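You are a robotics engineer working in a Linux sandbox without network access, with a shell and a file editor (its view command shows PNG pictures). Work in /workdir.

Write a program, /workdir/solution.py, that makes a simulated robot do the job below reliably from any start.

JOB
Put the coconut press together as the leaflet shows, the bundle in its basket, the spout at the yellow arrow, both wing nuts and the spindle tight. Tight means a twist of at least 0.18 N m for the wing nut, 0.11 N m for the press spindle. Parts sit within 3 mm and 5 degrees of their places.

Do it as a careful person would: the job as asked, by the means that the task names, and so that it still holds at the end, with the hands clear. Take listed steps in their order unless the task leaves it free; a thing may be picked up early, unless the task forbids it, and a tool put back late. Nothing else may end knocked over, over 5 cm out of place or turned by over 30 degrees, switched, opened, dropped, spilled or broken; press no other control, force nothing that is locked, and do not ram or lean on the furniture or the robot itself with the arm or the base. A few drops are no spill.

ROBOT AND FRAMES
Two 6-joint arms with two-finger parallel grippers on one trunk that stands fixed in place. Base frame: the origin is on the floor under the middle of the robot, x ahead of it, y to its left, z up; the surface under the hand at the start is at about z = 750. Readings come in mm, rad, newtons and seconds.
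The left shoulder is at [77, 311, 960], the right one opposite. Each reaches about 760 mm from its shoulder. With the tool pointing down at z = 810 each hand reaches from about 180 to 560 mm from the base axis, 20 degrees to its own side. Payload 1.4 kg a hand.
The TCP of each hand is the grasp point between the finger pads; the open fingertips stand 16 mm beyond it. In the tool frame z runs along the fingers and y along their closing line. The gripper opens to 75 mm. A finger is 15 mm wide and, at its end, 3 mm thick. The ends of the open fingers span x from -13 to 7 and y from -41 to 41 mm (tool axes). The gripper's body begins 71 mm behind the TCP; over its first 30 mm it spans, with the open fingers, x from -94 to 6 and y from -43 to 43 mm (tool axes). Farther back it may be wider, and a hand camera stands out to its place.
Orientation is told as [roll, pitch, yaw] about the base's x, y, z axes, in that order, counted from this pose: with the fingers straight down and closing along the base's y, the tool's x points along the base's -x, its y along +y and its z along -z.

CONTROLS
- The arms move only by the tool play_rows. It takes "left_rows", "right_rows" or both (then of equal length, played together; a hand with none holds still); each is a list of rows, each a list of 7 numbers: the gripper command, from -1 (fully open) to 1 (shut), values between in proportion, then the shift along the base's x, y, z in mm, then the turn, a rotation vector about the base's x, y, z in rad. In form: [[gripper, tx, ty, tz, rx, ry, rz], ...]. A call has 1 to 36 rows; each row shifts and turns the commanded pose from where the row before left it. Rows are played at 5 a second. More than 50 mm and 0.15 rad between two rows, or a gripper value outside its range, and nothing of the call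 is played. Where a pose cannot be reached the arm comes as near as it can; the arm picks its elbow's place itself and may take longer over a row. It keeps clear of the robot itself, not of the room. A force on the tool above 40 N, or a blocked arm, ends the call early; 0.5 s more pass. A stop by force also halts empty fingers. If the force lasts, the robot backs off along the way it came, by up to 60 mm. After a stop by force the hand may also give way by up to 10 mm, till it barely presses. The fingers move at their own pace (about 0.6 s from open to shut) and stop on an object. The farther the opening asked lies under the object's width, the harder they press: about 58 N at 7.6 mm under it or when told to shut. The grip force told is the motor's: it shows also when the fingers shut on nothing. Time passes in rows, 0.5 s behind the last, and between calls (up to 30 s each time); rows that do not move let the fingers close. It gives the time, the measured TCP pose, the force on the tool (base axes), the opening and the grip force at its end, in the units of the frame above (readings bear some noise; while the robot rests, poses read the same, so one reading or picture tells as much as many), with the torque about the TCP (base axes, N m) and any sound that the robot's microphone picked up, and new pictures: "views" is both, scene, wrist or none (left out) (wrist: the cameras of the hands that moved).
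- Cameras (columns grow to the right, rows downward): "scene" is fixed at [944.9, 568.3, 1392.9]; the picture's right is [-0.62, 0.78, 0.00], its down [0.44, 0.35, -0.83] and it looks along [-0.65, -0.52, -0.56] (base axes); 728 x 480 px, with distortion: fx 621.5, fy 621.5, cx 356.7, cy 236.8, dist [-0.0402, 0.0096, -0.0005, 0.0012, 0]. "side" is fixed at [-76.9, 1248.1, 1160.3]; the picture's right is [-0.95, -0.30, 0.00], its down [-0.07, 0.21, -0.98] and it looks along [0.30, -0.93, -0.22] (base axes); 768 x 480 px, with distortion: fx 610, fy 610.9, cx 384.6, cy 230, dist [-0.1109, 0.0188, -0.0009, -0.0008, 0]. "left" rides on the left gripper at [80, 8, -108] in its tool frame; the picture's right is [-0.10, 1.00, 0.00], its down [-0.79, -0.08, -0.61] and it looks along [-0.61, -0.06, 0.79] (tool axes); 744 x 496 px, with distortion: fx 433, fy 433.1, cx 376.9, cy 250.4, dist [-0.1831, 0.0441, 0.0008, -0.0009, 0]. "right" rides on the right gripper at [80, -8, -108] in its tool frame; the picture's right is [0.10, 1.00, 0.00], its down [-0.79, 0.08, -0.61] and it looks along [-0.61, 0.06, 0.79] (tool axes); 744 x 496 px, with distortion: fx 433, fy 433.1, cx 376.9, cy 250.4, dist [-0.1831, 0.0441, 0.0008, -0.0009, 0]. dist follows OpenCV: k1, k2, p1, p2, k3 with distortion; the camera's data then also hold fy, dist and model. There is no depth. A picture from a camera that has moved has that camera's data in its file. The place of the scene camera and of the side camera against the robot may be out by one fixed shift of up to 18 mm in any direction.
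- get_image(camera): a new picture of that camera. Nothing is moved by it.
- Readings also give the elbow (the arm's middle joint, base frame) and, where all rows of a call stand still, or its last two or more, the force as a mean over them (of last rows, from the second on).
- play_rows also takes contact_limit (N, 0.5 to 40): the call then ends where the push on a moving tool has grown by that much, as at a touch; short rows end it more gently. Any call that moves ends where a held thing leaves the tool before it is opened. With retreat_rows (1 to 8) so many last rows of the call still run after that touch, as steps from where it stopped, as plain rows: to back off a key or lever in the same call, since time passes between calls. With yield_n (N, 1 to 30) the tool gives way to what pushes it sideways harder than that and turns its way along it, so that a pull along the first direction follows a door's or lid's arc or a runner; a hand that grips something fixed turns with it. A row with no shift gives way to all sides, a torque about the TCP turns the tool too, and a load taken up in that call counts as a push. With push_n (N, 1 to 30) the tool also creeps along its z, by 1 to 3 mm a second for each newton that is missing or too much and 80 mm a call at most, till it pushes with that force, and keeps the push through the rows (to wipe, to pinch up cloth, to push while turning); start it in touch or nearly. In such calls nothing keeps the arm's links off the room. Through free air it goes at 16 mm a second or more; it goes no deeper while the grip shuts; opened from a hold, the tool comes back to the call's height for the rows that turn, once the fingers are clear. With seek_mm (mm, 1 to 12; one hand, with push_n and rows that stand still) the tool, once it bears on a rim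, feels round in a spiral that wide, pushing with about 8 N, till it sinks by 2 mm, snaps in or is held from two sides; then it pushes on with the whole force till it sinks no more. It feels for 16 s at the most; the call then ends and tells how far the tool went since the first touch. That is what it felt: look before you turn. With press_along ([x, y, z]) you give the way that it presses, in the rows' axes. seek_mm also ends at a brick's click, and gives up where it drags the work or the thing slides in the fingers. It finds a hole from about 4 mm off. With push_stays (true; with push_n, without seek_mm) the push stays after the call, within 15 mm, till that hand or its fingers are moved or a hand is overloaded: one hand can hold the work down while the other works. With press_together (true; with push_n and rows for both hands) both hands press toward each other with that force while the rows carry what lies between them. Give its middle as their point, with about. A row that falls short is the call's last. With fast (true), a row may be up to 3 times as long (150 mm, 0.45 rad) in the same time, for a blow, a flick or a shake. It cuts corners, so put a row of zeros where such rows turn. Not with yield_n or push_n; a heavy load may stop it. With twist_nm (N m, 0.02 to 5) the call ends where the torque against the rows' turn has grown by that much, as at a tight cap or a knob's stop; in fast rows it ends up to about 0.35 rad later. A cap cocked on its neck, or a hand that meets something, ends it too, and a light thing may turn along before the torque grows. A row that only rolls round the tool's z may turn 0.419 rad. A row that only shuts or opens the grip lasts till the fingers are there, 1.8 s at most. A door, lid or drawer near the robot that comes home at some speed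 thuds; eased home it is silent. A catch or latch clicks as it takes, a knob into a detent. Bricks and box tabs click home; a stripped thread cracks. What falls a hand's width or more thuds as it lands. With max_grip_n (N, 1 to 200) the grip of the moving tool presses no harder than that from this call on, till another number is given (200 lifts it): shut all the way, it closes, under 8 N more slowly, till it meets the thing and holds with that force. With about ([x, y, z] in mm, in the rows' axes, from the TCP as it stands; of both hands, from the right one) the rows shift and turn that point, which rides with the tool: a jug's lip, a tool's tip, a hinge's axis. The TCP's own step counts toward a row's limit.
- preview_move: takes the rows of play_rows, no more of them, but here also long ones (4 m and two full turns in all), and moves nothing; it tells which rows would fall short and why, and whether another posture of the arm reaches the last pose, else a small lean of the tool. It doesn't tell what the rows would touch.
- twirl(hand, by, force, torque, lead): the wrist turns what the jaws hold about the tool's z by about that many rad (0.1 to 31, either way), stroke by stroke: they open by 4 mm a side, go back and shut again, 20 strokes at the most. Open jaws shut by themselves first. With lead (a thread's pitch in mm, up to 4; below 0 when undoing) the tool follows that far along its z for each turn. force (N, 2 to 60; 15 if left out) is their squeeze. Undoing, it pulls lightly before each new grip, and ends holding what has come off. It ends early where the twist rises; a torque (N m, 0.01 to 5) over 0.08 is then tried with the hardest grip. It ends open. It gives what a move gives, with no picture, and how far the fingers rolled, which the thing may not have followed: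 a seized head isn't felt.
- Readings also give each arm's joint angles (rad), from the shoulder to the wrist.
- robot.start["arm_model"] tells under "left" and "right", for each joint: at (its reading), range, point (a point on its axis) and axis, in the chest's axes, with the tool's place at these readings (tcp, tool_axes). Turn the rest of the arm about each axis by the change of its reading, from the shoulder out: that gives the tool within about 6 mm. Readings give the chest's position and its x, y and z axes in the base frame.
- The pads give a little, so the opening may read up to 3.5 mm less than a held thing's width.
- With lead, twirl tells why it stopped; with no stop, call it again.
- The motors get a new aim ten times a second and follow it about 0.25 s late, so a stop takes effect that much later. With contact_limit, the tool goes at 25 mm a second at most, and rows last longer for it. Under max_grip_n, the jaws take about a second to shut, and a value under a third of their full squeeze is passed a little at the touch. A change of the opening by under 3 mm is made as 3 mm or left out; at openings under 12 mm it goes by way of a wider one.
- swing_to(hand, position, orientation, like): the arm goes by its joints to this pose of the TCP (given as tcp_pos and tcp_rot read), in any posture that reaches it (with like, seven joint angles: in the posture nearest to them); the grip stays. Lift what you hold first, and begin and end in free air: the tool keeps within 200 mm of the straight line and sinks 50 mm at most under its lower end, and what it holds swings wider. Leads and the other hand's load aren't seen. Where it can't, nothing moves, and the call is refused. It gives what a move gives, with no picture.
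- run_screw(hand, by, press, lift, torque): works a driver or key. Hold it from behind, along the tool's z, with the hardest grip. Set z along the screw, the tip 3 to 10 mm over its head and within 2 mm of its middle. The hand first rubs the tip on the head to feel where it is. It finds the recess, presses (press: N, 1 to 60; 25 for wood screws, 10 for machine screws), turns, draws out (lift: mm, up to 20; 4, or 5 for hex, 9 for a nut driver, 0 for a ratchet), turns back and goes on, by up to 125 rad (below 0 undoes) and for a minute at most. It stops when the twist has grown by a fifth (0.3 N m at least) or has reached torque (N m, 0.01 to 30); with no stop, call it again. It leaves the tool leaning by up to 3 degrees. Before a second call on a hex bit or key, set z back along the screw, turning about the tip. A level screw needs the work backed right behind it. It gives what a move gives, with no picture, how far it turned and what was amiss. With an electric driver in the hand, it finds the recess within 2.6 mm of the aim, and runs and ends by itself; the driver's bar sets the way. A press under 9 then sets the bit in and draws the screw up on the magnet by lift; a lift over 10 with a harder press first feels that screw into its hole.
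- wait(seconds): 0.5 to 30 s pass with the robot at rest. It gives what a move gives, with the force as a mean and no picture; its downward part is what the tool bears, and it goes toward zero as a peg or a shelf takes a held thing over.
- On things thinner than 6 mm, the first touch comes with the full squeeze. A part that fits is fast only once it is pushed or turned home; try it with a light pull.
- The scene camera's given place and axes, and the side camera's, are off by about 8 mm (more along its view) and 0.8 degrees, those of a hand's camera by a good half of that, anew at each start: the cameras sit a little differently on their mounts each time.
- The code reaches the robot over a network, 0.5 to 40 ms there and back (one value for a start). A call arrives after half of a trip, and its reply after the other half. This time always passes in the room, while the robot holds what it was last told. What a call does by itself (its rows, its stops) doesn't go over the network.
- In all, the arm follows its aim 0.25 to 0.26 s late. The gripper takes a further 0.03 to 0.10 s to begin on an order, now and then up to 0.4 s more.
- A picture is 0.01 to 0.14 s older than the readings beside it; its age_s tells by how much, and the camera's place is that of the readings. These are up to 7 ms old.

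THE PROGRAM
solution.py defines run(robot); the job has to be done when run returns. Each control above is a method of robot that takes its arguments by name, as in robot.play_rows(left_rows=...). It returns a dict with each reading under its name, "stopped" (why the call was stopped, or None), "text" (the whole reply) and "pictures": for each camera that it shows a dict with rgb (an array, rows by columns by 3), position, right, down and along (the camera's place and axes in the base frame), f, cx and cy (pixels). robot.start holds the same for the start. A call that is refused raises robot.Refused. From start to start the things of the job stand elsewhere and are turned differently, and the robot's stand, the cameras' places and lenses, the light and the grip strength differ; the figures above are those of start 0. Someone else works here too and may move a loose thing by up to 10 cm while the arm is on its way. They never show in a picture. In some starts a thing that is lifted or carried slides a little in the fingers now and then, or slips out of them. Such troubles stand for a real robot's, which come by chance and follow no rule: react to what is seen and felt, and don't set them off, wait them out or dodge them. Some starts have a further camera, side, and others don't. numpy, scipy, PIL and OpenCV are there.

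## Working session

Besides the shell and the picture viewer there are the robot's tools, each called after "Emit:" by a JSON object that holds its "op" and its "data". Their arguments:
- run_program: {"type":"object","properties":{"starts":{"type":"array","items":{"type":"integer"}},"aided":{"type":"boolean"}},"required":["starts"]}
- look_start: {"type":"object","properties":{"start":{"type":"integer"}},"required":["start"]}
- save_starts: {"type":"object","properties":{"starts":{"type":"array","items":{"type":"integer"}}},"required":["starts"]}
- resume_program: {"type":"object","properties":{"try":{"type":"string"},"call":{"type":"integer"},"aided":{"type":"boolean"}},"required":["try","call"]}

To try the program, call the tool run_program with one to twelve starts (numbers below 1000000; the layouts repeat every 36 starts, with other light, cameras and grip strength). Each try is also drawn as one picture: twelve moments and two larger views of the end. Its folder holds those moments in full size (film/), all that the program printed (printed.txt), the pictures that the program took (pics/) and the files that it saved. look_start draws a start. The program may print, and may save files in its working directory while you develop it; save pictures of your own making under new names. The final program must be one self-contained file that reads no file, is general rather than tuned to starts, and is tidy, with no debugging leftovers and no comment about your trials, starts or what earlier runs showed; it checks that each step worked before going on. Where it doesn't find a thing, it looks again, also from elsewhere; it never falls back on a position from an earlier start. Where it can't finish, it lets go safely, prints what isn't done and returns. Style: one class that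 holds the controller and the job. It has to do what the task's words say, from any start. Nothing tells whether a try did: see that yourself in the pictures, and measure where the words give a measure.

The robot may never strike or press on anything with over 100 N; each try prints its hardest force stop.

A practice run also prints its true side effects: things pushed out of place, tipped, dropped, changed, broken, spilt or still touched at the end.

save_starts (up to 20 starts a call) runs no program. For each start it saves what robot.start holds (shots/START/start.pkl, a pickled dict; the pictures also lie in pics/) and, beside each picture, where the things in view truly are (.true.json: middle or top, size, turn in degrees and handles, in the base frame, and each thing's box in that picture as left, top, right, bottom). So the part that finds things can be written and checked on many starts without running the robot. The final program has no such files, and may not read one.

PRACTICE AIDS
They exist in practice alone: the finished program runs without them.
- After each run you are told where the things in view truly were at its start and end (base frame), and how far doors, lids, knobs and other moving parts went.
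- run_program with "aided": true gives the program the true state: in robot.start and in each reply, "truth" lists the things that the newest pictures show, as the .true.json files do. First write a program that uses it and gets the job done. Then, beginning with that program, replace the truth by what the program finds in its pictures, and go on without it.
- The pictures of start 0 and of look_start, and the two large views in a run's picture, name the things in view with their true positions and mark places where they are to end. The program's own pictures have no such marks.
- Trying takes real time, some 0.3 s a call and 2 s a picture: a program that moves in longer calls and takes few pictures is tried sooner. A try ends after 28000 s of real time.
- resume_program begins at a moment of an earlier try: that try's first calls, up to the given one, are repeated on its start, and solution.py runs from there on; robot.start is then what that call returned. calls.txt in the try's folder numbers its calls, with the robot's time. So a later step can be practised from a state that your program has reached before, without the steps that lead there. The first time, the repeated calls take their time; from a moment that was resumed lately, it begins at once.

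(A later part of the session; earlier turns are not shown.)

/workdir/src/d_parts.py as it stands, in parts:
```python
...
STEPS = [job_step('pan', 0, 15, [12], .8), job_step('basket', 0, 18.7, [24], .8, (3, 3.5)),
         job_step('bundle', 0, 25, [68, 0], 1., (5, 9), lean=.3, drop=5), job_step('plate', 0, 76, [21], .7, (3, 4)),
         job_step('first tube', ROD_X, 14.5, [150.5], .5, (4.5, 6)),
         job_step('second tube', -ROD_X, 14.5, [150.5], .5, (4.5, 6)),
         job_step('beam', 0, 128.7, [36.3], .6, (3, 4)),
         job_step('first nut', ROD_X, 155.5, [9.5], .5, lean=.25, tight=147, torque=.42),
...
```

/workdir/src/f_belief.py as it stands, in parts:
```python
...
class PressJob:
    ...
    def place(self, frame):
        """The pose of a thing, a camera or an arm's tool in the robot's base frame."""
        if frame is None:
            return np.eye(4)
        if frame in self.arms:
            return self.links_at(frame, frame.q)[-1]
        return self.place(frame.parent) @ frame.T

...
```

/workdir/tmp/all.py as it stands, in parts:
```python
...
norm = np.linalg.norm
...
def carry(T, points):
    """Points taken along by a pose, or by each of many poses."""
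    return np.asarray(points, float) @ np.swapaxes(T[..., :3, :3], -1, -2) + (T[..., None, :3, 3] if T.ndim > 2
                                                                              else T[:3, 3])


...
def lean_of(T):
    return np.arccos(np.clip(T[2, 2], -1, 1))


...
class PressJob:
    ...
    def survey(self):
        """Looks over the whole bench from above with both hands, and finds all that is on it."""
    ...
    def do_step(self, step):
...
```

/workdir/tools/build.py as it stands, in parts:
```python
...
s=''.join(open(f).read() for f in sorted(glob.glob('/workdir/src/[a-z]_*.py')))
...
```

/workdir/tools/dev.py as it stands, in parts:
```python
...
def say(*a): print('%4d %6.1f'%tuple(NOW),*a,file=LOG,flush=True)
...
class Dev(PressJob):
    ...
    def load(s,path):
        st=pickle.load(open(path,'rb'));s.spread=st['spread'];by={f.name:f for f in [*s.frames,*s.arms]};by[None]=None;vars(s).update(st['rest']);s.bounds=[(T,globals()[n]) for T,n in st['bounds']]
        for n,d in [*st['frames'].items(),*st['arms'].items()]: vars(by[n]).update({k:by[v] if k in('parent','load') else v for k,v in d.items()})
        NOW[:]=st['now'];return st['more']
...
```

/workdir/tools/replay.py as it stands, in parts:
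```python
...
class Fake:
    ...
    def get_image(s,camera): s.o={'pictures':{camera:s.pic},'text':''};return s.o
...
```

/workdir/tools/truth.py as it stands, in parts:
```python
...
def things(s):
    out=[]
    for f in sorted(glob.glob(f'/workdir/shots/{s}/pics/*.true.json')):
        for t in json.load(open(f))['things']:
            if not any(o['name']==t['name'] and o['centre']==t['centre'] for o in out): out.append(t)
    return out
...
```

```bash
cd /workdir; cat src/k_screw.py src/l_job.py; cat tools/build.py; cat tools/dev.py | head -120
```

```text
    # ------------------------------------------------------------ screwing

    def upright(self, thing):
        T = self.place(thing)
        return pose(T[:3, 3]) @ about_z(yaw_of(T))

    def plan_stroke(self, arm, thing, T, loose=True):
        """The grip from which the arm can turn a part at this pose farthest, and how far.

        Unless the part is sure to be loose, a grip's play counts for little, and the tips of the wings are shunned."""
        grips, angles = thing.shape.twists, np.arange(30) * .13
        grips = subset(grips, np.abs(grips.tool[:, 2, 1]) < (.1 if loose else 1))
        merit = self.merits(arm, thing, T @ about_z(-angles), grips, STROKE_LIFT, back=0, grace=3.3)
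        merit = np.minimum.accumulate(merit * (merit > .27)) ** .2 * grips.worth
        if not loose:
            merit *= np.where(angles[:, None] > grips.play, 1, .15) * np.where(grips.width < 30, 1, .25)
        best = merit.sum(0).argmax()
        return Record(grip=subset(grips, best), angle=max(angles * (merit[:, best] > 0)), merit=merit[:, best].sum())

    def arc(self, arm, thing, tool, start, end):
        """The postures in which the tool goes round the part's axis, from one angle to another."""
        axis = self.upright(thing)
        angles = np.linspace(start, end, int(abs(end - start) / .06) + 2)
        q = self.posture_for(arm, axis @ about_z(angles) @ inverse(axis) @ tool)
        return np.clip(q[leeway(q) >= min(.02, leeway(q).max())], LOWEST, HIGHEST)

    def turned_since(self, arm, T):
        """The angle by which the tool has gone clockwise since it had this pose."""
        return 2 - wrapped(yaw_of(self.place(arm) @ inverse(T)) + 2)

    def regrip(self, arm, thing, grip):
        """Takes the open hand back round the part and shuts it there; tells whether it has the part as planned."""
        now, planned = self.place(arm), self.upright(thing)
        above, arm.grip = raised(planned @ grip.tool, STROKE_LIFT), grip.opening
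        if norm((now - above)[:3, 3]) > 40:
            if self.travel(arm, self.posture_for(arm, above)):
                return False
        else:
            back = self.arc(arm, thing, above, -self.turned_since(arm, above), 0)
            self.drive(arm, np.vstack([self.line(arm, raised(now, above[2, 3] - now[2, 3])), back]), .16, spin=2.5)
        self.doubt(thing, [.1, .1, .4], [.005, .005, .1])
        self.doubt(self.base, .3, .003)
        seen = self.look(arm, [self.base, self.things['beam'], thing], thing)[-1]
        thing.credit -= 0 if seen else .3
        if min(thing.credit, self.base.credit) <= 0:
            raise InterruptedError
        if not seen or abs(yaw_of(inverse(planned) @ self.upright(thing))) > .2:
            return False
        self.glide(arm, self.upright(thing) @ grip.tool, .3, spin=1)
        self.set_grip(arm, 0, max_grip_n=200)
        return -4 < arm.opening - grip.width < 3

    def torque_on(self, arm, thing):
        """The twist (N m) with which the part resists the hand."""
        force, torque = (np.array(self.reply[arm.name + name]) for name in ('_ft_force', '_wrist_torque'))
        return torque[2] + np.cross((self.place(arm) - self.place(thing))[:3, 3], force)[2] / 1000

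    def tighten(self, arm, thing, angle, torque):
        """Turns on in small steps, by this angle at most; tells whether the part came to resist with this torque."""
        felt, tight = [0.], False
        for q in self.arc(arm, thing, self.place(arm), 0, -angle)[1:]:
            if tight or (len(felt) > 5 and max(felt) < .12) or self.play(arm, np.tile(q, (2, 1))):
                break
            felt.append(self.torque_on(arm, thing))
            tight = max(np.mean(felt[-2:]), .75 * felt[-1]) > torque
        self.play(arm, np.linspace(arm.aim, arm.q, 3)[1:])
        return tight

    def stroke(self, arm, thing, angle, loose, torque):
        """Turns the part in the fingers clockwise, slowly when it is nearly down; tells whether it got tight."""
        start = self.place(arm)
        cut = self.drive(arm, self.arc(arm, thing, raised(start, -1.5), 0, -angle), spin=2.2 if loose else .9,
                         twist_nm=.25 if loose else .14)
        tight = ('torque' in str(cut) or self.torque_on(arm, thing) > .22) and self.tighten(
            arm, thing, np.clip(angle - self.turned_since(arm, start) + .1, .2, 1.), torque)
        turned = self.turned_since(arm, start)
        thing.T = raised(thing.T, -turned / (2 * np.pi) * thing.shape.pitch) @ about_z(-turned)
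        return tight

    def screw(self, step):
        """Runs a part down its thread stroke by stroke; tells whether it got tight where it should."""
        thing, loose = self.things[step.name], True
        arm = max(self.arms, key=lambda arm: sum(self.plan_stroke(arm, thing, T).angle
                                                 for T in self.upright(thing) @ about_z(circle(8)[:4])))
        for _ in range(70):
            loose = loose and thing.T[2, 3] > step.tight + 1.2 + .6 * thing.shape.pitch
            plan = self.plan_stroke(arm, thing, self.upright(thing), loose)
            if plan.merit < 1.3:
                spare = self.plan_stroke(self.other(arm), thing, self.upright(thing), loose)
                if spare.merit > 1.5 * plan.merit:
                    self.draw_back(arm, plan.grip.opening)
                    arm, plan = self.other(arm), spare
            if plan.angle == 0:
                return False
            self.park(self.other(arm))
            tight = self.regrip(arm, thing, plan.grip) and self.stroke(arm, thing, plan.angle, loose, step.torque)
            self.set_grip(arm, plan.grip.opening)
            if tight and thing.T[2, 3] < step.tight + 2 * thing.shape.pitch:
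                self.draw_back(arm, plan.grip.opening)
                return True
        return False

    # ------------------------------------------------------------ the steps in their order

    def better_place_for_base(self):
        """Where to slide the base, along the line of its rods, if one is too far off to have a nut turned on it."""
        poses = self.place(self.base) @ pose(np.outer(sorted(np.arange(-130, 131, 5), key=abs), X))
        rods = carry(poses, RODS[:, :3, 3])
        reach = np.min([norm((rods - shoulder(arm.side))[..., :2], axis=-1) for arm in self.arms], 0).max(1)
        free = clearance(self.bodies(self.press_parts()), carry(poses, BASE.skin))
        goal = poses[np.argmin(np.maximum(reach, SCREWING_REACH) + 1000 * (free < min(4, free[0])))]
        return goal if reach[0] > SCREWING_REACH + 25 and norm((goal - poses[0])[:3, 3]) > 28 else None

    def pull_base_near(self):
        self.find(self.base)
        goal = self.better_place_for_base()
        if goal is None or any(arm.load for arm in self.arms):
            return
        plan = self.plan_grip(self.base, goal[None], 0, 0, 0)
        if plan and self.take(plan.arm, self.base, plan.grip):
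            for _ in range(2):
                left = (goal - self.place(self.base))[:3, 3] * [1, 1, 0]
                with suppress(self.robot.Refused):
                    if norm(left) > 6:
                        self.glide(plan.arm, pose(left + 10 * unit(left) + 22 * Z) @ self.place(plan.arm), .25)
            self.let_go(plan.arm)
            T = self.place(self.base)
            self.assume(self.base, pose([*T[:2, 3], TABLE]) @ about_z(yaw_of(T)), sigmas([6, 6, .1], [.001, .001, .1]))
            self.inspect(self.base)

    def look_in_seat(self, step):
        """Looks at a part that is on the press, or that was lost over its seat and may have fallen into it."""
        thing = self.things[step.name]
        middle = carry(self.place(self.base) @ step.seats[0], thing.shape.middle)
        if thing.parent is None and thing.last is not None and norm((thing.last - middle)[:2]) < 20:
            if thing.credit <= 0:
                self.assume(thing, step.seats[0], sigmas(3, .05), self.base)
            self.attach(thing, self.base)
        if thing.parent is self.base:
            thing.credit = 1.
            self.inspect(thing)

    def do_step(self, step):
        thing = self.things[step.name]
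        for _ in range(7):
            with suppress(InterruptedError, self.robot.Refused):
                thing.seated = False
                self.pull_base_near()
                self.look_in_seat(step)
                if not self.sits(step):
                    self.fit(step)
                thing.seated = self.sits(step)
                if thing.seated and (not step.torque or self.screw(step)):
                    return
        raise RuntimeError(f'the {thing.name} does not ' + ('get tight' if self.sits(step) else 'go into its place'))

    def stand_clear(self):
        for arm in self.arms * 2:
            with suppress(InterruptedError, self.robot.Refused):
                if arm.load:
                    self.put_down(arm)
                self.park(arm)

    def run(self):
        done = []
        try:
            self.survey()
            for step in STEPS:
                self.do_step(step)
                done.append(step.name)
            self.inspect(self.base)
        except (RuntimeError, self.robot.Refused) as trouble:
            print(f'Stopped because {trouble}.')
        undone = [step.name for step in STEPS if not (step.name in done and self.sits(step))]
        print('Not done: ' + ', '.join(undone) + '.' if undone else 'The press is together and tight.')
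        self.stand_clear()


def run(robot):
    PressJob(robot).run()
import glob,sys
s=''.join(open(f).read() for f in sorted(glob.glob('/workdir/src/[a-z]_*.py')))
for f in sys.argv[1:]: s+='\n'+open('/workdir/tools/'+f+'.py').read()
open('/workdir/solution.py','w').write(s);compile(s,'solution.py','exec');print(s.count('\n'),'lines')
import pickle,time,traceback,os
np.set_printoptions(precision=2,suppress=True,linewidth=220)
LOG=open(os.environ.get('LOGF','log.txt'),'w');NOW=[0,0]
def say(*a): print('%4d %6.1f'%tuple(NOW),*a,file=LOG,flush=True)
class Spy:
    def __init__(s,r):
        s.r=r;s.start=dict(r.start);s.Refused=r.Refused;s.truth={};s.note(r.start)
        if len(s.start.get('pictures',{}))<3: s.start['pictures']=pickle.load(open('/workdir/shots/0/start.pkl','rb'))['pictures']
    def note(s,o):
        s.o=o;NOW[1]=o.get('t',NOW[1])
        for n in {t['name'] for t in o.get('truth',[])}: s.truth[n]=[t for t in o['truth'] if t['name']==n]
    def __getattr__(s,n):
        def f(**k):
            o=getattr(s.r,n)(**k);NOW[0]+=1;s.note(o)
            x=[l for l in o['text'].split('\n') if not l.startswith(('t:','left_','right_','chest','left joints','right joints'))]
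            x=[l for l in x if not l.startswith('stops so far')]
            if x and n!='get_image': say('TEXT',n,' | '.join(x)[:700])
            return o
        return f
_fit=fit_shape;LAST=[None]
def fit_shape(*a,**k):
    LAST[0]=_fit(*a,**k);return LAST[0]
def fmt(st): return '[%s]'%' '.join('%.1f'%x for x in st*[1,1,1,57.3,57.3,57.3])
class Dev(PressJob):
    def picture(s,arm):
        v=super().picture(arm);v.n=v.picture['n']=NOW[0];v.im=np.ascontiguousarray(s.robot.o['pictures'][arm.name]['rgb'][...,::-1]).copy();v.pic=s.robot.o['pictures'][arm.name]
        cv2.imwrite('v%04d.jpg'%v.n,v.im);s.dump('s%04d'%v.n,dict(v.pic,rgb=cv2.imencode('.png',v.im)[1]),arm.name);return v
    def dump(s,name,*more):
        st=dict(spread=s.spread.astype(np.float64),frames={f.name:{k:(getattr(v,'name',None) if k=='parent' else v) for k,v in vars(f).items() if k!='shape'} for f in s.frames},
          arms={a.name:{k:(getattr(v,'name',None) if k=='load' else v) for k,v in vars(a).items() if k not in('camera','reply')} for a in s.arms},more=more,now=list(NOW),
          rest={k:v for k,v in vars(s).items() if k not in('robot','spread','frames','arms','left','right','things','base','reply','bounds')},bounds=[(T,[n for n in('UNSURVEYED','SURROUNDINGS','PEG') if globals()[n] is b][0]) for T,b in s.bounds])
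        pickle.dump(st,open(name+'.pkl','wb'))
    def load(s,path):
        st=pickle.load(open(path,'rb'));s.spread=st['spread'];by={f.name:f for f in [*s.frames,*s.arms]};by[None]=None;vars(s).update(st['rest']);s.bounds=[(T,globals()[n]) for T,n in st['bounds']]
        for n,d in [*st['frames'].items(),*st['arms'].items()]: vars(by[n]).update({k:by[v] if k in('parent','load') else v for k,v in d.items()})
        NOW[:]=st['now'];return st['more']
    def track(s,v,t,new=False):
        T=s.place(t);t0=time.process_time();LAST[0]=None;r=super().track(v,t,new);f=LAST[0]
        if f is not None:
            say('  NEW' if new else ' see',v.arm.name[0],t.name,r,'m%.2f w%.0f t%.2f'%(f.match,f.edges.weight.sum(),f.telltale),fmt(step_between(T,f.T)),'->',s.place(t)[:3,3].round(1),'y%.1f l%.1f'%(57.3*yaw_of(s.place(t)),57.3*lean_of(s.place(t))))
            if not hasattr(v,'im'): v.n=v.picture['n'];v.im=cv2.imread('v%04d.jpg'%v.n)
            for p,n,m,w in zip(f.edges.pixels,f.edges.normals,f.edges.rates@f.step,f.votes): cv2.circle(v.im,tuple(((p+m*n)*16).astype(int)),10,(255*(1-w),255*w*bool(r),255*(1-w*bool(r))),-1,cv2.LINE_AA,4)
            cv2.imwrite('v%04d.jpg'%v.n,v.im)
        return r
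    def travel(s,arm,goal,*a,**k):
        t0=time.process_time();r=super().travel(arm,goal,*a,**k);say('travel',arm.name[0],s.place(arm)[:3,3].round(),r or '','err',fmt(step_between(tool_pose(arm.side,goal),arm.told)),'cpu%.1f'%(time.process_time()-t0));return r
    def miss(s,arm,target):
        say('  miss',fmt(step_between(target,s.place(arm))),((arm.aim-arm.q)*1e3).round());return super().miss(arm,target)
def run(robot):
    j=J[0]=Dev(Spy(robot))
    try: main(j)
    except Exception: say(traceback.format_exc());print(traceback.format_exc()[-600:])
    say('cpu',time.process_time())
def spy(name,show=lambda s,r,*a:r):
    f=getattr(Dev,name)
    def g(s,*a,**k):
        t0=time.process_time();r=f(s,*a,**k);say(name,*[x.name for x in a if hasattr(x,'name')],'=>',show(s,r,*a),'cpu%.1f'%(time.process_time()-t0));return r
    setattr(Dev,name,g)
J=[None]
def wr(arm): return 'F%s M%s o%.1f'%(np.array(J[0].reply[arm.name+'_ft_force']),np.array(J[0].reply[arm.name+'_wrist_torque']),arm.opening)
def rel(s,t): return fmt(step_between(np.eye(4),inverse(s.place(s.base))@s.place(t))*[1,1,1,0,0,0])[:-13]+'] y%.1f l%.1f'%(57.3*yaw_of(inverse(s.place(s.base))@s.place(t)),57.3*lean_of(s.place(t)))
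spy('plan_grip',lambda s,r,t,*a:r and str(r.grip.slant)*bool(norm(r.grip.slant))+'%s m%.2f tcp%s z%s x%s stop%s'%(r.arm.name,r.merit,r.grip.tool[:3,3].round(),(s.place(t)@r.grip.tool)[:3,2],(s.place(t)@r.grip.tool)[:3,0],None if r.stopover is None else r.stopover[:3,3].round()))
spy('take',lambda s,r,arm,t,g:(r,wr(arm),r and fmt(step_between(inverse(g.tool),t.T))))
spy('check_load',lambda s,r,arm:'lean %.1f o%.1f'%(57.3*lean_of(s.place(arm.load)),arm.opening))
spy('lower',lambda s,r,arm,by,*a:'%.1f %s rel%s'%(by,wr(arm),rel(s,arm.load)))
spy('shake',lambda s,r,arm,*a:'jiggle %s rel%s'%(wr(arm),rel(s,arm.load)));spy('hover',lambda s,r,arm,*a:rel(s,arm.load))
spy('set_in',lambda s,r,arm,seat,st:('HELD' if arm.load else 'released',rel(s,s.things[st.name])))
spy('regrip',lambda s,r,arm,t,g:'%s yaw %.0f lean %.0f o%.1f %s %s'%(r,57.3*yaw_of(g.tool),57.3*np.arccos(-g.tool[2,2]),arm.opening,fmt(step_between(s.upright(t)@g.tool,s.place(arm))),rel(s,t)))
spy('stroke',lambda s,r,arm,t,a,*m:'%s %.0f %s'%(r,57.3*a,wr(arm)))
spy('torque_on',lambda s,r,arm,t:'%.2f o%.1f'%(r,arm.opening))
spy('tighten');spy('screw');spy('lose',lambda s,r,t:[(x['centre'],x['tilt']) for n,L in s.robot.truth.items() if t.name.split()[-1] in n for x in L]);spy('put_down');spy('survey',lambda s,r:[t.name for t in s.things.values() if t.credit<=0])
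spy('scan',lambda s,r,arm:len(r))
_do=Dev.do_step
def do_step(s,st):
    say('=====',st.name);s.dump('cp_'+st.name.replace(' ','_'))
    try: _do(s,st)
    finally: tell(s)
def tell(s):
    T=s.robot.truth
    if 'press base' in T:
        b=T['press base'][0];B=inverse(pose([*b['centre'][:2],750])@about_z(np.radians(b['yaw'])));o=''
        for n,L in T.items():
            for t in L:
                p=carry(B,t.get('centre',[0,0,0]))
                if norm(p[:2])<110 and n!='press base': o+=' %s%s y%.0f t%.0f'%(n.split()[-1],p.round().astype(int),np.degrees(wrapped(np.radians(t['yaw']-b['yaw']))),t['tilt'])
        say('TRUTH',b['centre'],b['yaw'],' '.join(o.split()))
Dev.do_step=do_step
```

```bash
cd /workdir/tools; python3 build.py; cd ..; awk 'length>120' solution.py | wc -l; grep -n "open(\|pickle\|truth\|imwrite" solution.py | head; mkdir -p tmp/src_034; cp src/*.py tmp/src_034/; df -h /workdir | tail -1; du -sh runs
```

```text
1922 lines
0
/dev/vda        252G   26G   56G  32% /
24G	runs
```

Emit:
{"op": "run_program", "data": {"starts": [108,109,110,111,112,113,114,115,116,117,118,119]}}

```text
start 108: the program ran to its end; ended at 1416 s after 879 calls; force stops 0; side effects: none; picture: runs/034_start108/film.png
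truly, at the start (base frame, mm): press base middle [390.0, 26.0, 830.0], turned 18.0 degrees; spouted drip pan middle [469.0, 241.0, 770.0], turned -70.0 degrees; punched press basket middle [294.0, 282.0, 795.0], turned 101.0 degrees; grated coconut bundle middle [225.0, 395.0, 784.0], turned -132.0 degrees; pressing plate middle [405.0, 471.0, 783.0], turned 98.0 degrees; spacer tube middle [461.0, -179.0, 815.0], turned -83.0 degrees; spacer tube middle [469.0, -239.0, 815.0], turned -83.0 degrees; cross beam middle [527.0, -202.0, 770.0], turned -79.0 degrees; wing nut middle [269.0, -248.0, 770.0], turned -149.0 degrees; wing nut middle [280.0, -373.0, 770.0], turned 165.0 degrees; press spindle middle [454.0, -357.0, 769.0], turned 51.0 degrees; coconut press parts board middle [384.0, 326.0, 754.0], turned -86.0 degrees; coconut press parts board middle [383.0, -275.0, 769.0], turned -83.0 degrees; coconut press leaflet middle [700.0, 16.0, 883.0], turned -90.0 degrees
truly, at the end (base frame, mm): press base middle [390.0, 26.0, 830.0], turned 18.0 degrees; spouted drip pan middle [395.0, 14.0, 777.0], turned 18.0 degrees; punched press basket middle [391.0, 27.0, 806.0], turned 103.0 degrees; grated coconut bundle middle [388.0, 26.0, 800.0], turned 147.0 degrees; pressing plate middle [390.0, 25.0, 851.0], turned 85.0 degrees; spacer tube middle [471.0, 53.0, 822.0], turned -109.0 degrees; spacer tube middle [310.0, 0.0, 822.0], turned -146.0 degrees; cross beam middle [390.0, 26.0, 891.0], turned 18.0 degrees; wing nut middle [309.0, -1.0, 909.0], turned -31.0 degrees; wing nut middle [471.0, 53.0, 909.0], turned -91.0 degrees; press spindle middle [390.0, 26.0, 919.0], turned 104.0 degrees; coconut press parts board middle [384.0, 326.0, 754.0], turned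 -86.0 degrees; coconut press parts board middle [383.0, -275.0, 769.0], turned -83.0 degrees
The press is together and tight.

start 109: the program ran to its end; ended at 1244 s after 730 calls; force stops 0; side effects: none; picture: runs/034_start109/film.png
truly, at the start (base frame, mm): press base middle [356.0, -33.0, 830.0], turned -84.0 degrees; spouted drip pan middle [407.0, 287.0, 770.0], turned -151.0 degrees; punched press basket middle [273.0, 178.0, 795.0], turned -81.0 degrees; grated coconut bundle middle [243.0, 351.0, 784.0], turned -161.0 degrees; pressing plate middle [339.0, 399.0, 783.0], turned -81.0 degrees; spacer tube middle [417.0, -246.0, 815.0], turned -92.0 degrees; spacer tube middle [415.0, -306.0, 815.0], turned -92.0 degrees; cross beam middle [230.0, -457.0, 770.0], turned -172.0 degrees; wing nut middle [293.0, -266.0, 770.0], turned 88.0 degrees; wing nut middle [183.0, -366.0, 770.0], turned 52.0 degrees; press spindle middle [484.0, -303.0, 766.0], turned -68.0 degrees; coconut press parts board middle [324.0, -328.0, 769.0], turned -92.0 degrees; coconut press parts board middle [336.0, 315.0, 754.0], turned -81.0 degrees; coconut press leaflet middle [650.0, 17.0, 883.0], turned -92.0 degrees
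truly, at the end (base frame, mm): press base middle [356.0, -33.0, 830.0], turned -84.0 degrees; spouted drip pan middle [344.0, -34.0, 777.0], turned -85.0 degrees; punched press basket middle [357.0, -32.0, 806.0], turned -87.0 degrees; grated coconut bundle middle [358.0, -33.0, 800.0], turned 4.0 degrees; pressing plate middle [358.0, -33.0, 851.0], turned -124.0 degrees; spacer tube middle [364.0, -117.0, 822.0], turned -70.0 degrees; spacer tube middle [348.0, 52.0, 822.0], turned -94.0 degrees; cross beam middle [355.0, -33.0, 891.0], turned -85.0 degrees; wing nut middle [347.0, 52.0, 909.0], turned 166.0 degrees; wing nut middle [364.0, -118.0, 909.0], turned -107.0 degrees; press spindle middle [355.0, -33.0, 919.0], turned 65.0 degrees; coconut press parts board middle [324.0, -328.0, 769.0], turned -92.0 degrees; coconut press parts board middle [336.0, 315.0, 754.0], turned -81.0 degrees
The press is together and tight.

start 110: the program ran to its end; ended at 1190 s after 687 calls; force stops 0; side effects: none; picture: runs/034_start110/film.png
truly, at the start (base frame, mm): press base middle [359.0, 69.0, 830.0], turned -83.0 degrees; spouted drip pan middle [485.0, 296.0, 770.0], turned 103.0 degrees; punched press basket middle [304.0, 307.0, 795.0], turned -1.0 degrees; grated coconut bundle middle [248.0, 463.0, 784.0], turned -13.0 degrees; pressing plate middle [420.0, 533.0, 783.0], turned -96.0 degrees; spacer tube middle [498.0, -120.0, 815.0], turned -89.0 degrees; spacer tube middle [499.0, -180.0, 815.0], turned -89.0 degrees; cross beam middle [394.0, -206.0, 770.0], turned -89.0 degrees; wing nut middle [292.0, -166.0, 770.0], turned -170.0 degrees; wing nut middle [319.0, -275.0, 770.0], turned -154.0 degrees; press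 spindle middle [519.0, -250.0, 769.0], turned 80.0 degrees; coconut press parts board middle [397.0, 393.0, 754.0], turned -93.0 degrees; coconut press parts board middle [409.0, -206.0, 769.0], turned -89.0 degrees; coconut press leaflet middle [702.0, 120.0, 883.0], turned -89.0 degrees
truly, at the end (base frame, mm): press base middle [359.0, 69.0, 830.0], turned -83.0 degrees; spouted drip pan middle [347.0, 69.0, 777.0], turned -83.0 degrees; punched press basket middle [360.0, 70.0, 806.0], turned -32.0 degrees; grated coconut bundle middle [358.0, 71.0, 800.0], turned -30.0 degrees; pressing plate middle [360.0, 69.0, 851.0], turned -19.0 degrees; spacer tube middle [370.0, -15.0, 822.0], turned -31.0 degrees; spacer tube middle [350.0, 154.0, 822.0], turned -126.0 degrees; cross beam middle [359.0, 70.0, 891.0], turned -83.0 degrees; wing nut middle [369.0, -15.0, 909.0], turned -104.0 degrees; wing nut middle [349.0, 154.0, 909.0], turned -74.0 degrees; press spindle middle [359.0, 70.0, 919.0], turned 98.0 degrees; coconut press parts board middle [397.0, 393.0, 754.0], turned -93.0 degrees; coconut press parts board middle [409.0, -206.0, 769.0], turned -89.0 degrees
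The press is together and tight.

start 111: the program ran to its end; ended at 1408 s after 873 calls; force stops 0; side effects: none; picture: runs/034_start111/film.png
truly, at the start (base frame, mm): press base middle [468.0, -100.0, 830.0], turned -36.0 degrees; spouted drip pan middle [497.0, 121.0, 770.0], turned 84.0 degrees; punched press basket middle [331.0, 163.0, 795.0], turned 96.0 degrees; grated coconut bundle middle [320.0, 303.0, 784.0], turned 12.0 degrees; pressing plate middle [466.0, 317.0, 783.0], turned 85.0 degrees; spacer tube middle [506.0, -302.0, 815.0], turned -93.0 degrees; spacer tube middle [504.0, -362.0, 815.0], turned -93.0 degrees; cross beam middle [397.0, -382.0, 770.0], turned -93.0 degrees; wing nut middle [283.0, -274.0, 770.0], turned 71.0 degrees; wing nut middle [328.0, -476.0, 770.0], turned 71.0 degrees; press spindle middle [432.0, -524.0, 766.0], turned 119.0 degrees; coconut press parts board middle [412.0, -383.0, 769.0], turned -93.0 degrees; coconut press parts board middle [427.0, 192.0, 754.0], turned -92.0 degrees; narrow steel tray middle [460.0, 733.0, 761.0], turned -90.0 degrees
truly, at the end (base frame, mm): press base middle [468.0, -100.0, 830.0], turned -36.0 degrees; spouted drip pan middle [462.0, -110.0, 777.0], turned -37.0 degrees; punched press basket middle [469.0, -99.0, 806.0], turned -34.0 degrees; grated coconut bundle middle [467.0, -97.0, 800.0], turned 19.0 degrees; pressing plate middle [470.0, -100.0, 851.0], turned 63.0 degrees; spacer tube middle [400.0, -50.0, 822.0], turned 2.0 degrees; spacer tube middle [538.0, -150.0, 822.0], turned -158.0 degrees; cross beam middle [469.0, -100.0, 891.0], turned -36.0 degrees; wing nut middle [400.0, -50.0, 909.0], turned 3.0 degrees;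 wing nut middle [537.0, -150.0, 909.0], turned 147.0 degrees; press spindle middle [469.0, -100.0, 919.0], turned 76.0 degrees; coconut press parts board middle [412.0, -383.0, 769.0], turned -93.0 degrees; coconut press parts board middle [427.0, 192.0, 754.0], turned -92.0 degrees
The press is together and tight.

start 112: the program ran to its end; ended at 1773 s after 1106 calls; force stops 0; side effects: none; picture: runs/034_start112/film.png
truly, at the start (base frame, mm): press base middle [419.0, -40.0, 830.0], turned -174.0 degrees; spouted drip pan middle [458.0, 176.0, 770.0], turned 67.0 degrees; punched press basket middle [259.0, 179.0, 795.0], turned 122.0 degrees; grated coconut bundle middle [221.0, 305.0, 784.0], turned 164.0 degrees; pressing plate middle [384.0, 346.0, 783.0], turned -91.0 degrees; spacer tube middle [501.0, -280.0, 815.0], turned -96.0 degrees; spacer tube middle [495.0, -340.0, 815.0], turned -96.0 degrees; cross beam middle [388.0, -353.0, 770.0], turned -96.0 degrees; wing nut middle [275.0, -265.0, 770.0], turned -9.0 degrees; wing nut middle [273.0, -337.0, 770.0], turned -27.0 degrees; press spindle middle [510.0, -440.0, 768.0], turned -6.0 degrees; coconut press parts board middle [402.0, -355.0, 769.0], turned -96.0 degrees; coconut press parts board middle [369.0, 264.0, 754.0], turned -91.0 degrees
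truly, at the end (base frame, mm): press base middle [419.0, -40.0, 830.0], turned -174.0 degrees; spouted drip pan middle [419.0, -28.0, 777.0], turned -174.0 degrees; punched press basket middle [420.0, -40.0, 806.0], turned 80.0 degrees; grated coconut bundle middle [419.0, -39.0, 800.0], turned -155.0 degrees; pressing plate middle [420.0, -41.0, 851.0], turned -76.0 degrees; spacer tube middle [504.0, -31.0, 822.0], turned -40.0 degrees; spacer tube middle [335.0, -48.0, 822.0], turned -172.0 degrees; cross beam middle [420.0, -40.0, 891.0], turned 5.0 degrees; wing nut middle [504.0, -32.0, 909.0], turned -76.0 degrees; wing nut middle [335.0, -48.0, 909.0], turned 140.0 degrees; press spindle middle [420.0, -40.0, 919.0], turned 67.0 degrees; coconut press parts board middle [402.0, -354.0, 769.0], turned -96.0 degrees; coconut press parts board middle [369.0, 264.0, 754.0], turned -91.0 degrees
The press is together and tight.

start 113: the program ran to its end; ended at 1368 s after 816 calls; force stops 0; side effects: none; picture: runs/034_start113/film.png
truly, at the start (base frame, mm): press base middle [478.0, 78.0, 830.0], turned 177.0 degrees; spouted drip pan middle [538.0, 350.0, 770.0], turned -158.0 degrees; punched press basket middle [343.0, 320.0, 795.0], turned 38.0 degrees; grated coconut bundle middle [325.0, 490.0, 784.0], turned 78.0 degrees; pressing plate middle [517.0, 503.0, 783.0], turned 95.0 degrees; spacer tube middle [571.0, -106.0, 815.0], turned -91.0 degrees; spacer tube middle [570.0, -166.0, 815.0], turned -91.0 degrees; cross beam middle [381.0, -318.0, 770.0], turned -168.0 degrees; wing nut middle [300.0, -119.0, 760.0], turned 76.0 degrees; wing nut middle [344.0, -224.0, 770.0], turned 173.0 degrees; press spindle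 middle [514.0, -299.0, 769.0], turned 131.0 degrees; coconut press parts board middle [471.0, 386.0, 754.0], turned -88.0 degrees; coconut press parts board middle [479.0, -189.0, 769.0], turned -91.0 degrees
truly, at the end (base frame, mm): press base middle [478.0, 78.0, 830.0], turned 177.0 degrees; spouted drip pan middle [479.0, 91.0, 777.0], turned 177.0 degrees; punched press basket middle [478.0, 78.0, 806.0], turned 83.0 degrees; grated coconut bundle middle [478.0, 79.0, 800.0], turned 130.0 degrees; pressing plate middle [479.0, 78.0, 851.0], turned 117.0 degrees; spacer tube middle [394.0, 84.0, 822.0], turned -132.0 degrees; spacer tube middle [564.0, 74.0, 822.0], turned -110.0 degrees; cross beam middle [478.0, 79.0, 891.0], turned 176.0 degrees; wing nut middle [563.0, 73.0, 909.0], turned -145.0 degrees; wing nut middle [394.0, 83.0, 909.0], turned -85.0 degrees; press spindle middle [478.0, 79.0, 919.0], turned 115.0 degrees; coconut press parts board middle [472.0, 386.0, 754.0], turned -88.0 degrees; coconut press parts board middle [481.0, -187.0, 769.0], turned -91.0 degrees
The press is together and tight.

start 114: the program ran to its end; ended at 1416 s after 869 calls; force stops 0; side effects: none; picture: runs/034_start114/film.png
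truly, at the start (base frame, mm): press base middle [437.0, -115.0, 830.0], turned -57.0 degrees; spouted drip pan middle [519.0, 136.0, 770.0], turned -160.0 degrees; punched press basket middle [318.0, 114.0, 795.0], turned 10.0 degrees; grated coconut bundle middle [307.0, 282.0, 784.0], turned 174.0 degrees; pressing plate middle [529.0, 294.0, 783.0], turned 83.0 degrees; spacer tube middle [518.0, -338.0, 815.0], turned -90.0 degrees; spacer tube middle [519.0, -398.0, 815.0], turned -90.0 degrees; cross beam middle [448.0, -436.0, 770.0], turned 109.0 degrees; wing nut middle [263.0, -370.0, 762.0], turned -97.0 degrees; wing nut middle [354.0, -462.0, 770.0], turned 7.0 degrees; press spindle middle [578.0, -531.0, 767.0], turned 126.0 degrees; coconut press parts board middle [453.0, 174.0, 754.0], turned -90.0 degrees; coconut press parts board middle [429.0, -423.0, 769.0], turned -90.0 degrees
truly, at the end (base frame, mm): press base middle [437.0, -115.0, 830.0], turned -57.0 degrees; spouted drip pan middle [427.0, -121.0, 777.0], turned -57.0 degrees; punched press basket middle [437.0, -114.0, 806.0], turned -28.0 degrees; grated coconut bundle middle [437.0, -112.0, 800.0], turned 160.0 degrees; pressing plate middle [437.0, -115.0, 851.0], turned -22.0 degrees; spacer tube middle [484.0, -186.0, 822.0], turned -46.0 degrees; spacer tube middle [392.0, -43.0, 822.0], turned -111.0 degrees; cross beam middle [437.0, -114.0, 891.0], turned -57.0 degrees; wing nut middle [391.0, -43.0, 909.0], turned 42.0 degrees; wing nut middle [483.0, -186.0, 909.0], turned 43.0 degrees; press spindle middle [437.0, -114.0, 919.0], turned 93.0 degrees; coconut press parts board middle [429.0, -423.0, 769.0], turned -90.0 degrees; coconut press parts board middle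 [453.0, 174.0, 754.0], turned -90.0 degrees
The press is together and tight.

start 115: the program ran to its end; ended at 1621 s after 962 calls; force stops 0; side effects: none; picture: runs/034_start115/film.png
truly, at the start (base frame, mm): press base middle [498.0, 36.0, 830.0], turned -50.0 degrees; spouted drip pan middle [507.0, 263.0, 770.0], turned -78.0 degrees; punched press basket middle [284.0, 190.0, 792.0], turned -98.0 degrees; grated coconut bundle middle [291.0, 393.0, 784.0], turned 130.0 degrees; pressing plate middle [452.0, 474.0, 783.0], turned 11.0 degrees; spacer tube middle [502.0, -193.0, 815.0], turned -89.0 degrees; spacer tube middle [503.0, -253.0, 815.0], turned -89.0 degrees; cross beam middle [399.0, -280.0, 770.0], turned -89.0 degrees; wing nut middle [339.0, -317.0, 770.0], turned -149.0 degrees; wing nut middle [298.0, -388.0, 770.0], turned 67.0 degrees; press spindle middle [582.0, -382.0, 766.0], turned -117.0 degrees; coconut press parts board middle [422.0, 331.0, 754.0], turned -90.0 degrees; coconut press parts board middle [414.0, -280.0, 769.0], turned -89.0 degrees
truly, at the end (base frame, mm): press base middle [498.0, 36.0, 830.0], turned -50.0 degrees; spouted drip pan middle [489.0, 27.0, 777.0], turned -50.0 degrees; punched press basket middle [498.0, 36.0, 806.0], turned 21.0 degrees; grated coconut bundle middle [498.0, 35.0, 800.0], turned 111.0 degrees; pressing plate middle [499.0, 36.0, 851.0], turned -89.0 degrees; spacer tube middle [443.0, 101.0, 822.0], turned -152.0 degrees; spacer tube middle [553.0, -29.0, 822.0], turned -85.0 degrees; cross beam middle [498.0, 35.0, 891.0], turned -50.0 degrees; wing nut middle [552.0, -29.0, 909.0], turned -103.0 degrees; wing nut middle [443.0, 101.0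, 909.0], turned -132.0 degrees; press spindle middle [498.0, 35.0, 919.0], turned 160.0 degrees; coconut press parts board middle [422.0, 331.0, 754.0], turned -90.0 degrees; coconut press parts board middle [414.0, -280.0, 769.0], turned -89.0 degrees
The press is together and tight.

start 116: the program ran to its end; ended at 1585 s after 976 calls; force stops 0; side effects: none; picture: runs/034_start116/film.png
truly, at the start (base frame, mm): press base middle [513.0, 92.0, 830.0], turned 40.0 degrees; spouted drip pan middle [621.0, 351.0, 770.0], turned 116.0 degrees; punched press basket middle [385.0, 314.0, 795.0], turned -78.0 degrees; grated coconut bundle middle [395.0, 478.0, 784.0], turned -51.0 degrees; pressing plate middle [509.0, 516.0, 783.0], turned -165.0 degrees; spacer tube middle [631.0, -125.0, 815.0], turned -86.0 degrees; spacer tube middle [635.0, -185.0, 815.0], turned -86.0 degrees; cross beam middle [513.0, -317.0, 770.0], turned -94.0 degrees; wing nut middle [478.0, -163.0, 770.0], turned 61.0 degrees; wing nut middle [364.0, -210.0, 762.0], turned 117.0 degrees; press spindle middle [596.0, -355.0, 765.0], turned -92.0 degrees; coconut press parts board middle [521.0, 409.0, 754.0], turned -86.0 degrees; coconut press parts board middle [547.0, -217.0, 769.0], turned -86.0 degrees
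truly, at the end (base frame, mm): press base middle [513.0, 92.0, 830.0], turned 40.0 degrees; spouted drip pan middle [521.0, 83.0, 777.0], turned 39.0 degrees; punched press basket middle [513.0, 93.0, 806.0], turned -149.0 degrees; grated coconut bundle middle [513.0, 92.0, 800.0], turned -93.0 degrees; pressing plate middle [514.0, 94.0, 851.0], turned 118.0 degrees; spacer tube middle [578.0, 147.0, 822.0], turned -83.0 degrees; spacer tube middle [448.0, 38.0, 822.0], turned -46.0 degrees; cross beam middle [514.0, 92.0, 891.0], turned -140.0 degrees; wing nut middle [578.0, 147.0, 909.0], turned 79.0 degrees; wing nut middle [448.0, 37.0, 909.0], turned 168.0 degrees; press spindle middle [514.0, 92.0, 919.0], turned 100.0 degrees; coconut press parts board middle [521.0, 409.0, 754.0], turned -86.0 degrees; coconut press parts board middle [547.0, -217.0, 769.0], turned -86.0 degrees
The press is together and tight.

start 117: the program ran to its end; ended at 1420 s after 851 calls; force stops 0; side effects: none; picture: runs/034_start117/film.png
truly, at the start (base frame, mm): press base middle [414.0, -5.0, 830.0], turned -175.0 degrees; spouted drip pan middle [519.0, 238.0, 770.0], turned -155.0 degrees; punched press basket middle [335.0, 163.0, 795.0], turned -122.0 degrees; grated coconut bundle middle [295.0, 406.0, 782.0], turned 146.0 degrees; pressing plate middle [459.0, 354.0, 783.0], turned -85.0 degrees; spacer tube middle [520.0, -266.0, 815.0], turned -98.0 degrees; spacer tube middle [511.0, -325.0, 815.0], turned -98.0 degrees; cross beam middle [267.0, -225.0, 768.0], turned -107.0 degrees; wing nut middle [455.0, -340.0, 770.0], turned 87.0 degrees; wing nut middle [302.0, -388.0, 770.0], turned -15.0 degrees; press spindle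 middle [552.0, -437.0, 767.0], turned 63.0 degrees; coconut press parts board middle [450.0, 271.0, 754.0], turned -85.0 degrees; coconut press parts board middle [418.0, -337.0, 769.0], turned -98.0 degrees
truly, at the end (base frame, mm): press base middle [414.0, -5.0, 830.0], turned -175.0 degrees; spouted drip pan middle [413.0, 7.0, 777.0], turned -173.0 degrees; punched press basket middle [414.0, -5.0, 806.0], turned -146.0 degrees; grated coconut bundle middle [415.0, -5.0, 800.0], turned -76.0 degrees; pressing plate middle [413.0, -4.0, 851.0], turned -153.0 degrees; spacer tube middle [499.0, 2.0, 822.0], turned 3.0 degrees; spacer tube middle [330.0, -12.0, 822.0], turned -134.0 degrees; cross beam middle [413.0, -6.0, 891.0], turned -175.0 degrees; wing nut middle [329.0, -12.0, 909.0], turned 74.0 degrees; wing nut middle [499.0, 2.0, 908.0], turned 53.0 degrees; press spindle middle [413.0, -6.0, 919.0], turned 65.0 degrees; coconut press parts board middle [418.0, -337.0, 769.0], turned -98.0 degrees; coconut press parts board middle [450.0, 271.0, 754.0], turned -85.0 degrees
The press is together and tight.

start 118: the program ran to its end; ended at 1421 s after 830 calls; force stops 0; side effects: none; picture: runs/034_start118/film.png
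truly, at the start (base frame, mm): press base middle [482.0, -29.0, 830.0], turned -15.0 degrees; spouted drip pan middle [579.0, 242.0, 770.0], turned 62.0 degrees; punched press basket middle [397.0, 217.0, 795.0], turned -60.0 degrees; grated coconut bundle middle [408.0, 368.0, 784.0], turned 113.0 degrees; pressing plate middle [531.0, 397.0, 783.0], turned -83.0 degrees; spacer tube middle [615.0, -227.0, 815.0], turned -90.0 degrees; spacer tube middle [615.0, -287.0, 815.0], turned -90.0 degrees; cross beam middle [436.0, -342.0, 770.0], turned -94.0 degrees; wing nut middle [342.0, -280.0, 760.0], turned 85.0 degrees; wing nut middle [378.0, -366.0, 770.0], turned -106.0 degrees; press spindle middle [590.0, -427.0, 769.0], turned 71.0 degrees; coconut press parts board middle [525.0, -311.0, 769.0], turned -90.0 degrees; coconut press parts board middle [526.0, 314.0, 754.0], turned -83.0 degrees
truly, at the end (base frame, mm): press base middle [482.0, -30.0, 830.0], turned -15.0 degrees; spouted drip pan middle [480.0, -42.0, 777.0], turned -15.0 degrees; punched press basket middle [482.0, -29.0, 806.0], turned -37.0 degrees; grated coconut bundle middle [480.0, -28.0, 800.0], turned 142.0 degrees; pressing plate middle [481.0, -29.0, 851.0], turned -42.0 degrees; spacer tube middle [564.0, -51.0, 822.0], turned -109.0 degrees; spacer tube middle [400.0, -7.0, 822.0], turned -141.0 degrees; cross beam middle [481.0, -30.0, 891.0], turned 165.0 degrees; wing nut middle [400.0, -8.0, 909.0], turned -124.0 degrees; wing nut middle [564.0, -51.0, 909.0], turned -97.0 degrees; press spindle middle [481.0, -30.0, 919.0], turned 105.0 degrees; coconut press parts board middle [526.0, 314.0, 754.0], turned -83.0 degrees; coconut press parts board middle [525.0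, -311.0, 769.0], turned -90.0 degrees
The press is together and tight.

start 119: the program ran to its end; ended at 1352 s after 799 calls; force stops 0; side effects: none; picture: runs/034_start119/film.png
truly, at the start (base frame, mm): press base middle [367.0, -18.0, 830.0], turned 77.0 degrees; spouted drip pan middle [451.0, 297.0, 770.0], turned -157.0 degrees; punched press basket middle [269.0, 271.0, 795.0], turned -77.0 degrees; grated coconut bundle middle [239.0, 412.0, 784.0], turned 161.0 degrees; pressing plate middle [393.0, 414.0, 783.0], turned -87.0 degrees; spacer tube middle [459.0, -264.0, 815.0], turned -86.0 degrees; spacer tube middle [463.0, -323.0, 815.0], turned -86.0 degrees; cross beam middle [352.0, -410.0, 770.0], turned 97.0 degrees; wing nut middle [237.0, -349.0, 770.0], turned 164.0 degrees; wing nut middle [267.0, -449.0, 770.0], turned 152.0 degrees; press spindle middle [518.0, -420.0, 768.0], turned -7.0 degrees; coconut press parts board middle [375.0, -354.0, 769.0], turned -86.0 degrees; coconut press parts board middle [383.0, 331.0, 754.0], turned -87.0 degrees
truly, at the end (base frame, mm): press base middle [367.0, -18.0, 830.0], turned 77.0 degrees; spouted drip pan middle [379.0, -21.0, 777.0], turned 76.0 degrees; punched press basket middle [367.0, -18.0, 806.0], turned -70.0 degrees; grated coconut bundle middle [367.0, -17.0, 800.0], turned -4.0 degrees; pressing plate middle [368.0, -18.0, 851.0], turned -95.0 degrees; spacer tube middle [387.0, 65.0, 822.0], turned -108.0 degrees; spacer tube middle [348.0, -101.0, 822.0], turned -95.0 degrees; cross beam middle [367.0, -18.0, 891.0], turned -103.0 degrees; wing nut middle [387.0, 65.0, 909.0], turned -37.0 degrees; wing nut middle [348.0, -101.0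, 909.0], turned -153.0 degrees; press spindle middle [367.0, -18.0, 919.0], turned 107.0 degrees; coconut press parts board middle [375.0, -355.0, 769.0], turned -86.0 degrees; coconut press parts board middle [383.0, 331.0, 754.0], turned -87.0 degrees
The press is together and tight.
```

View /workdir/runs/034_start112/film.png

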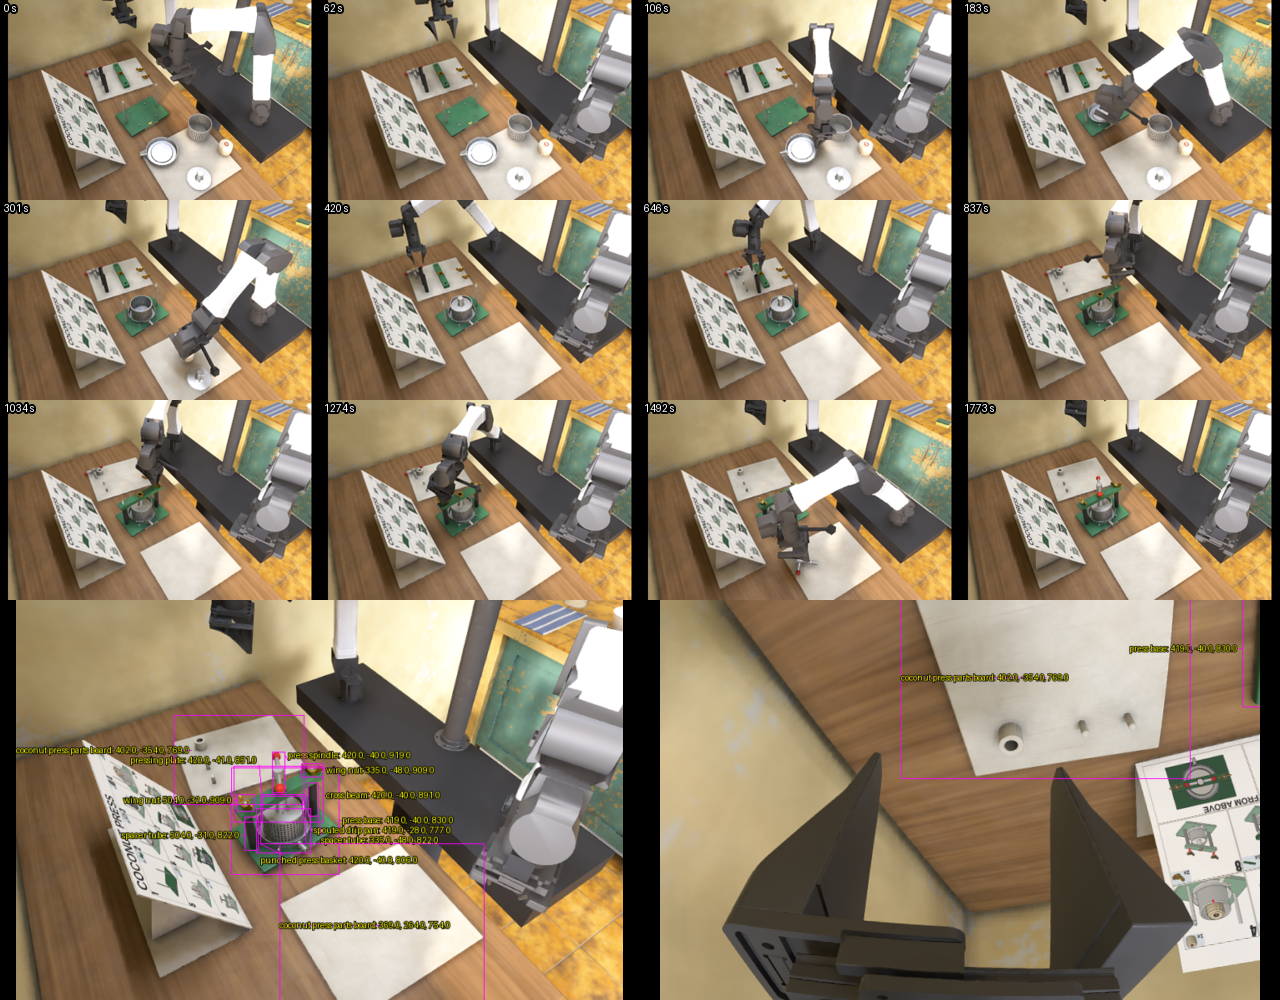

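```bash
cd /workdir/runs/034_start112; ls | head -20; ls film | head -20; tail -30 calls.txt | cut -c1-220; cat printed.txt | head
```

```text
calls.txt
film
film.png
pics
printed.txt
solution.py
00_0s.png
01_62s.png
02_106s.png
03_183s.png
04_301s.png
05_420s.png
06_646s.png
07_837s.png
08_1034s.png
09_1274s.png
10_1492s.png
11_1773s.png
1077 1714.0 s play_rows
1078 1714.9 s play_rows
1079 1715.9 s play_rows
1080 1716.8 s play_rows
1081 1720.3 s play_rows
1082 1720.3 s get_image
1083 1721.9 s play_rows
1084 1722.9 s play_rows
1085 1729.6 s play_rows
1086 1730.5 s play_rows
1087 1734.3 s play_rows
1088 1734.4 s get_image
1089 1736.0 s play_rows
1090 1736.9 s play_rows
1091 1744.8 s play_rows
1092 1745.8 s play_rows
1093 1749.2 s play_rows
1094 1749.2 s get_image
1095 1750.8 s play_rows
1096 1751.8 s play_rows
1097 1756.6 s play_rows
1098 1757.5 s play_rows
1099 1758.5 s play_rows
1100 1759.4 s play_rows
1101 1760.1 s play_rows
1102 1762.0 s play_rows
1103 1766.6 s play_rows
1104 1769.9 s play_rows
1105 1769.9 s get_image
1106 1773.2 s play_rows
The press is together and tight.
```

```bash
cd /workdir/tools; cat full.py; cat lg; python3 - <<'E'
import json,glob
f=glob.glob('/workdir/shots/0/**/*.true.json',recursive=True)[:1] or glob.glob('/workdir/pics/*.true.json')[:1]
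print(f); d=json.load(open(f[0])); print(str(d)[:900])
E
```

```text
def main(j): j.run()
#!/bin/bash
# lg RUN [from] [to]
grep -v " see " /workdir/runs/$1*/log.txt | grep -v "  miss" | awk -v a=${2:-0} -v b=${3:-99999} '($1+0>=a && $1+0<=b) || $1!~/^[0-9]+$/' | cut -c1-${W:-190}
['/workdir/shots/0/pics/000_side.true.json']
{'time_s': 0.0, 'things': [{'name': 'press base', 'centre': [390.0, 26.0, 830.0], 'size': [210.0, 150.0, 161.0], 'yaw': 18.0, 'tilt': 0, 'foot_top_z': [750.0, 911.0], 'box': [297, 213, 396, 294]}, {'name': 'spouted drip pan', 'centre': [469.0, 241.0, 770.0], 'size': [128.0, 153.0, 24.0], 'yaw': -70.0, 'tilt': 0, 'foot_top_z': [758.0, 782.0], 'box': [230, 286, 311, 320]}, {'name': 'punched press basket', 'centre': [294.0, 282.0, 795.0], 'size': [100.0, 100.0, 75.0], 'yaw': 101.0, 'tilt': 0, 'foot_top_z': [758.0, 833.0], 'box': [319, 278, 376, 337]}, {'name': 'grated coconut bundle', 'centre': [225.0, 395.0, 784.0], 'size': [56.0, 56.0, 52.0], 'yaw': -132.0, 'tilt': 0, 'foot_top_z': [758.0, 810.0], 'box': [344, 321, 380, 362]}, {'name': 'pressing plate', 'centre': [405.0, 471.0, 783.0], 'size': [90.0, 90.0, 51.0], 'yaw': 98.0, 'tilt': 10, 'foot_top_z': [749.0, 816.0], 'box': [211, 328, 269
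```

```bash
cd /workdir/tools; cat > bund.py <<'E'
def tb(s,tag):
    T=s.robot.truth
    if 'grated coconut bundle' in T and 'press base' in T:
        t=T['grated coconut bundle'][0];b=T['press base'][0];th=s.things['bundle']
        d=np.array(t['centre'])-b['centre']
        if norm(d[:2])<30: say('BUN',tag,'true',d,'t',t['tilt'],'belief',(carry(s.place(th),[0,0,26])-s.place(s.base)[:3,3]-[0,0,80]).round(1),'l%.1f'%(57.3*lean_of(s.place(th))))
def wrap(name):
    f=getattr(Dev,name)
    def g(s,*a,**k):
        r=f(s,*a,**k)
        if s.things['basket'].seated and norm((s.place(s.things['bundle'])-s.place(s.base))[:2,3])<30 and not s.things['bundle'].seated:
            s.robot.get_image(camera=a[0].name); tb(s,name+' o%.1f'%a[0].opening)
        return r
    setattr(Dev,name,g)
for n in('hover','set_grip','draw_back','set_in'): wrap(n)
def main(j):
    j.survey()
    for st in STEPS[:4]:
        j.do_step(st);tb(j,'after '+st.name)
E
python3 build.py dev bund
```

```text
2030 lines
```

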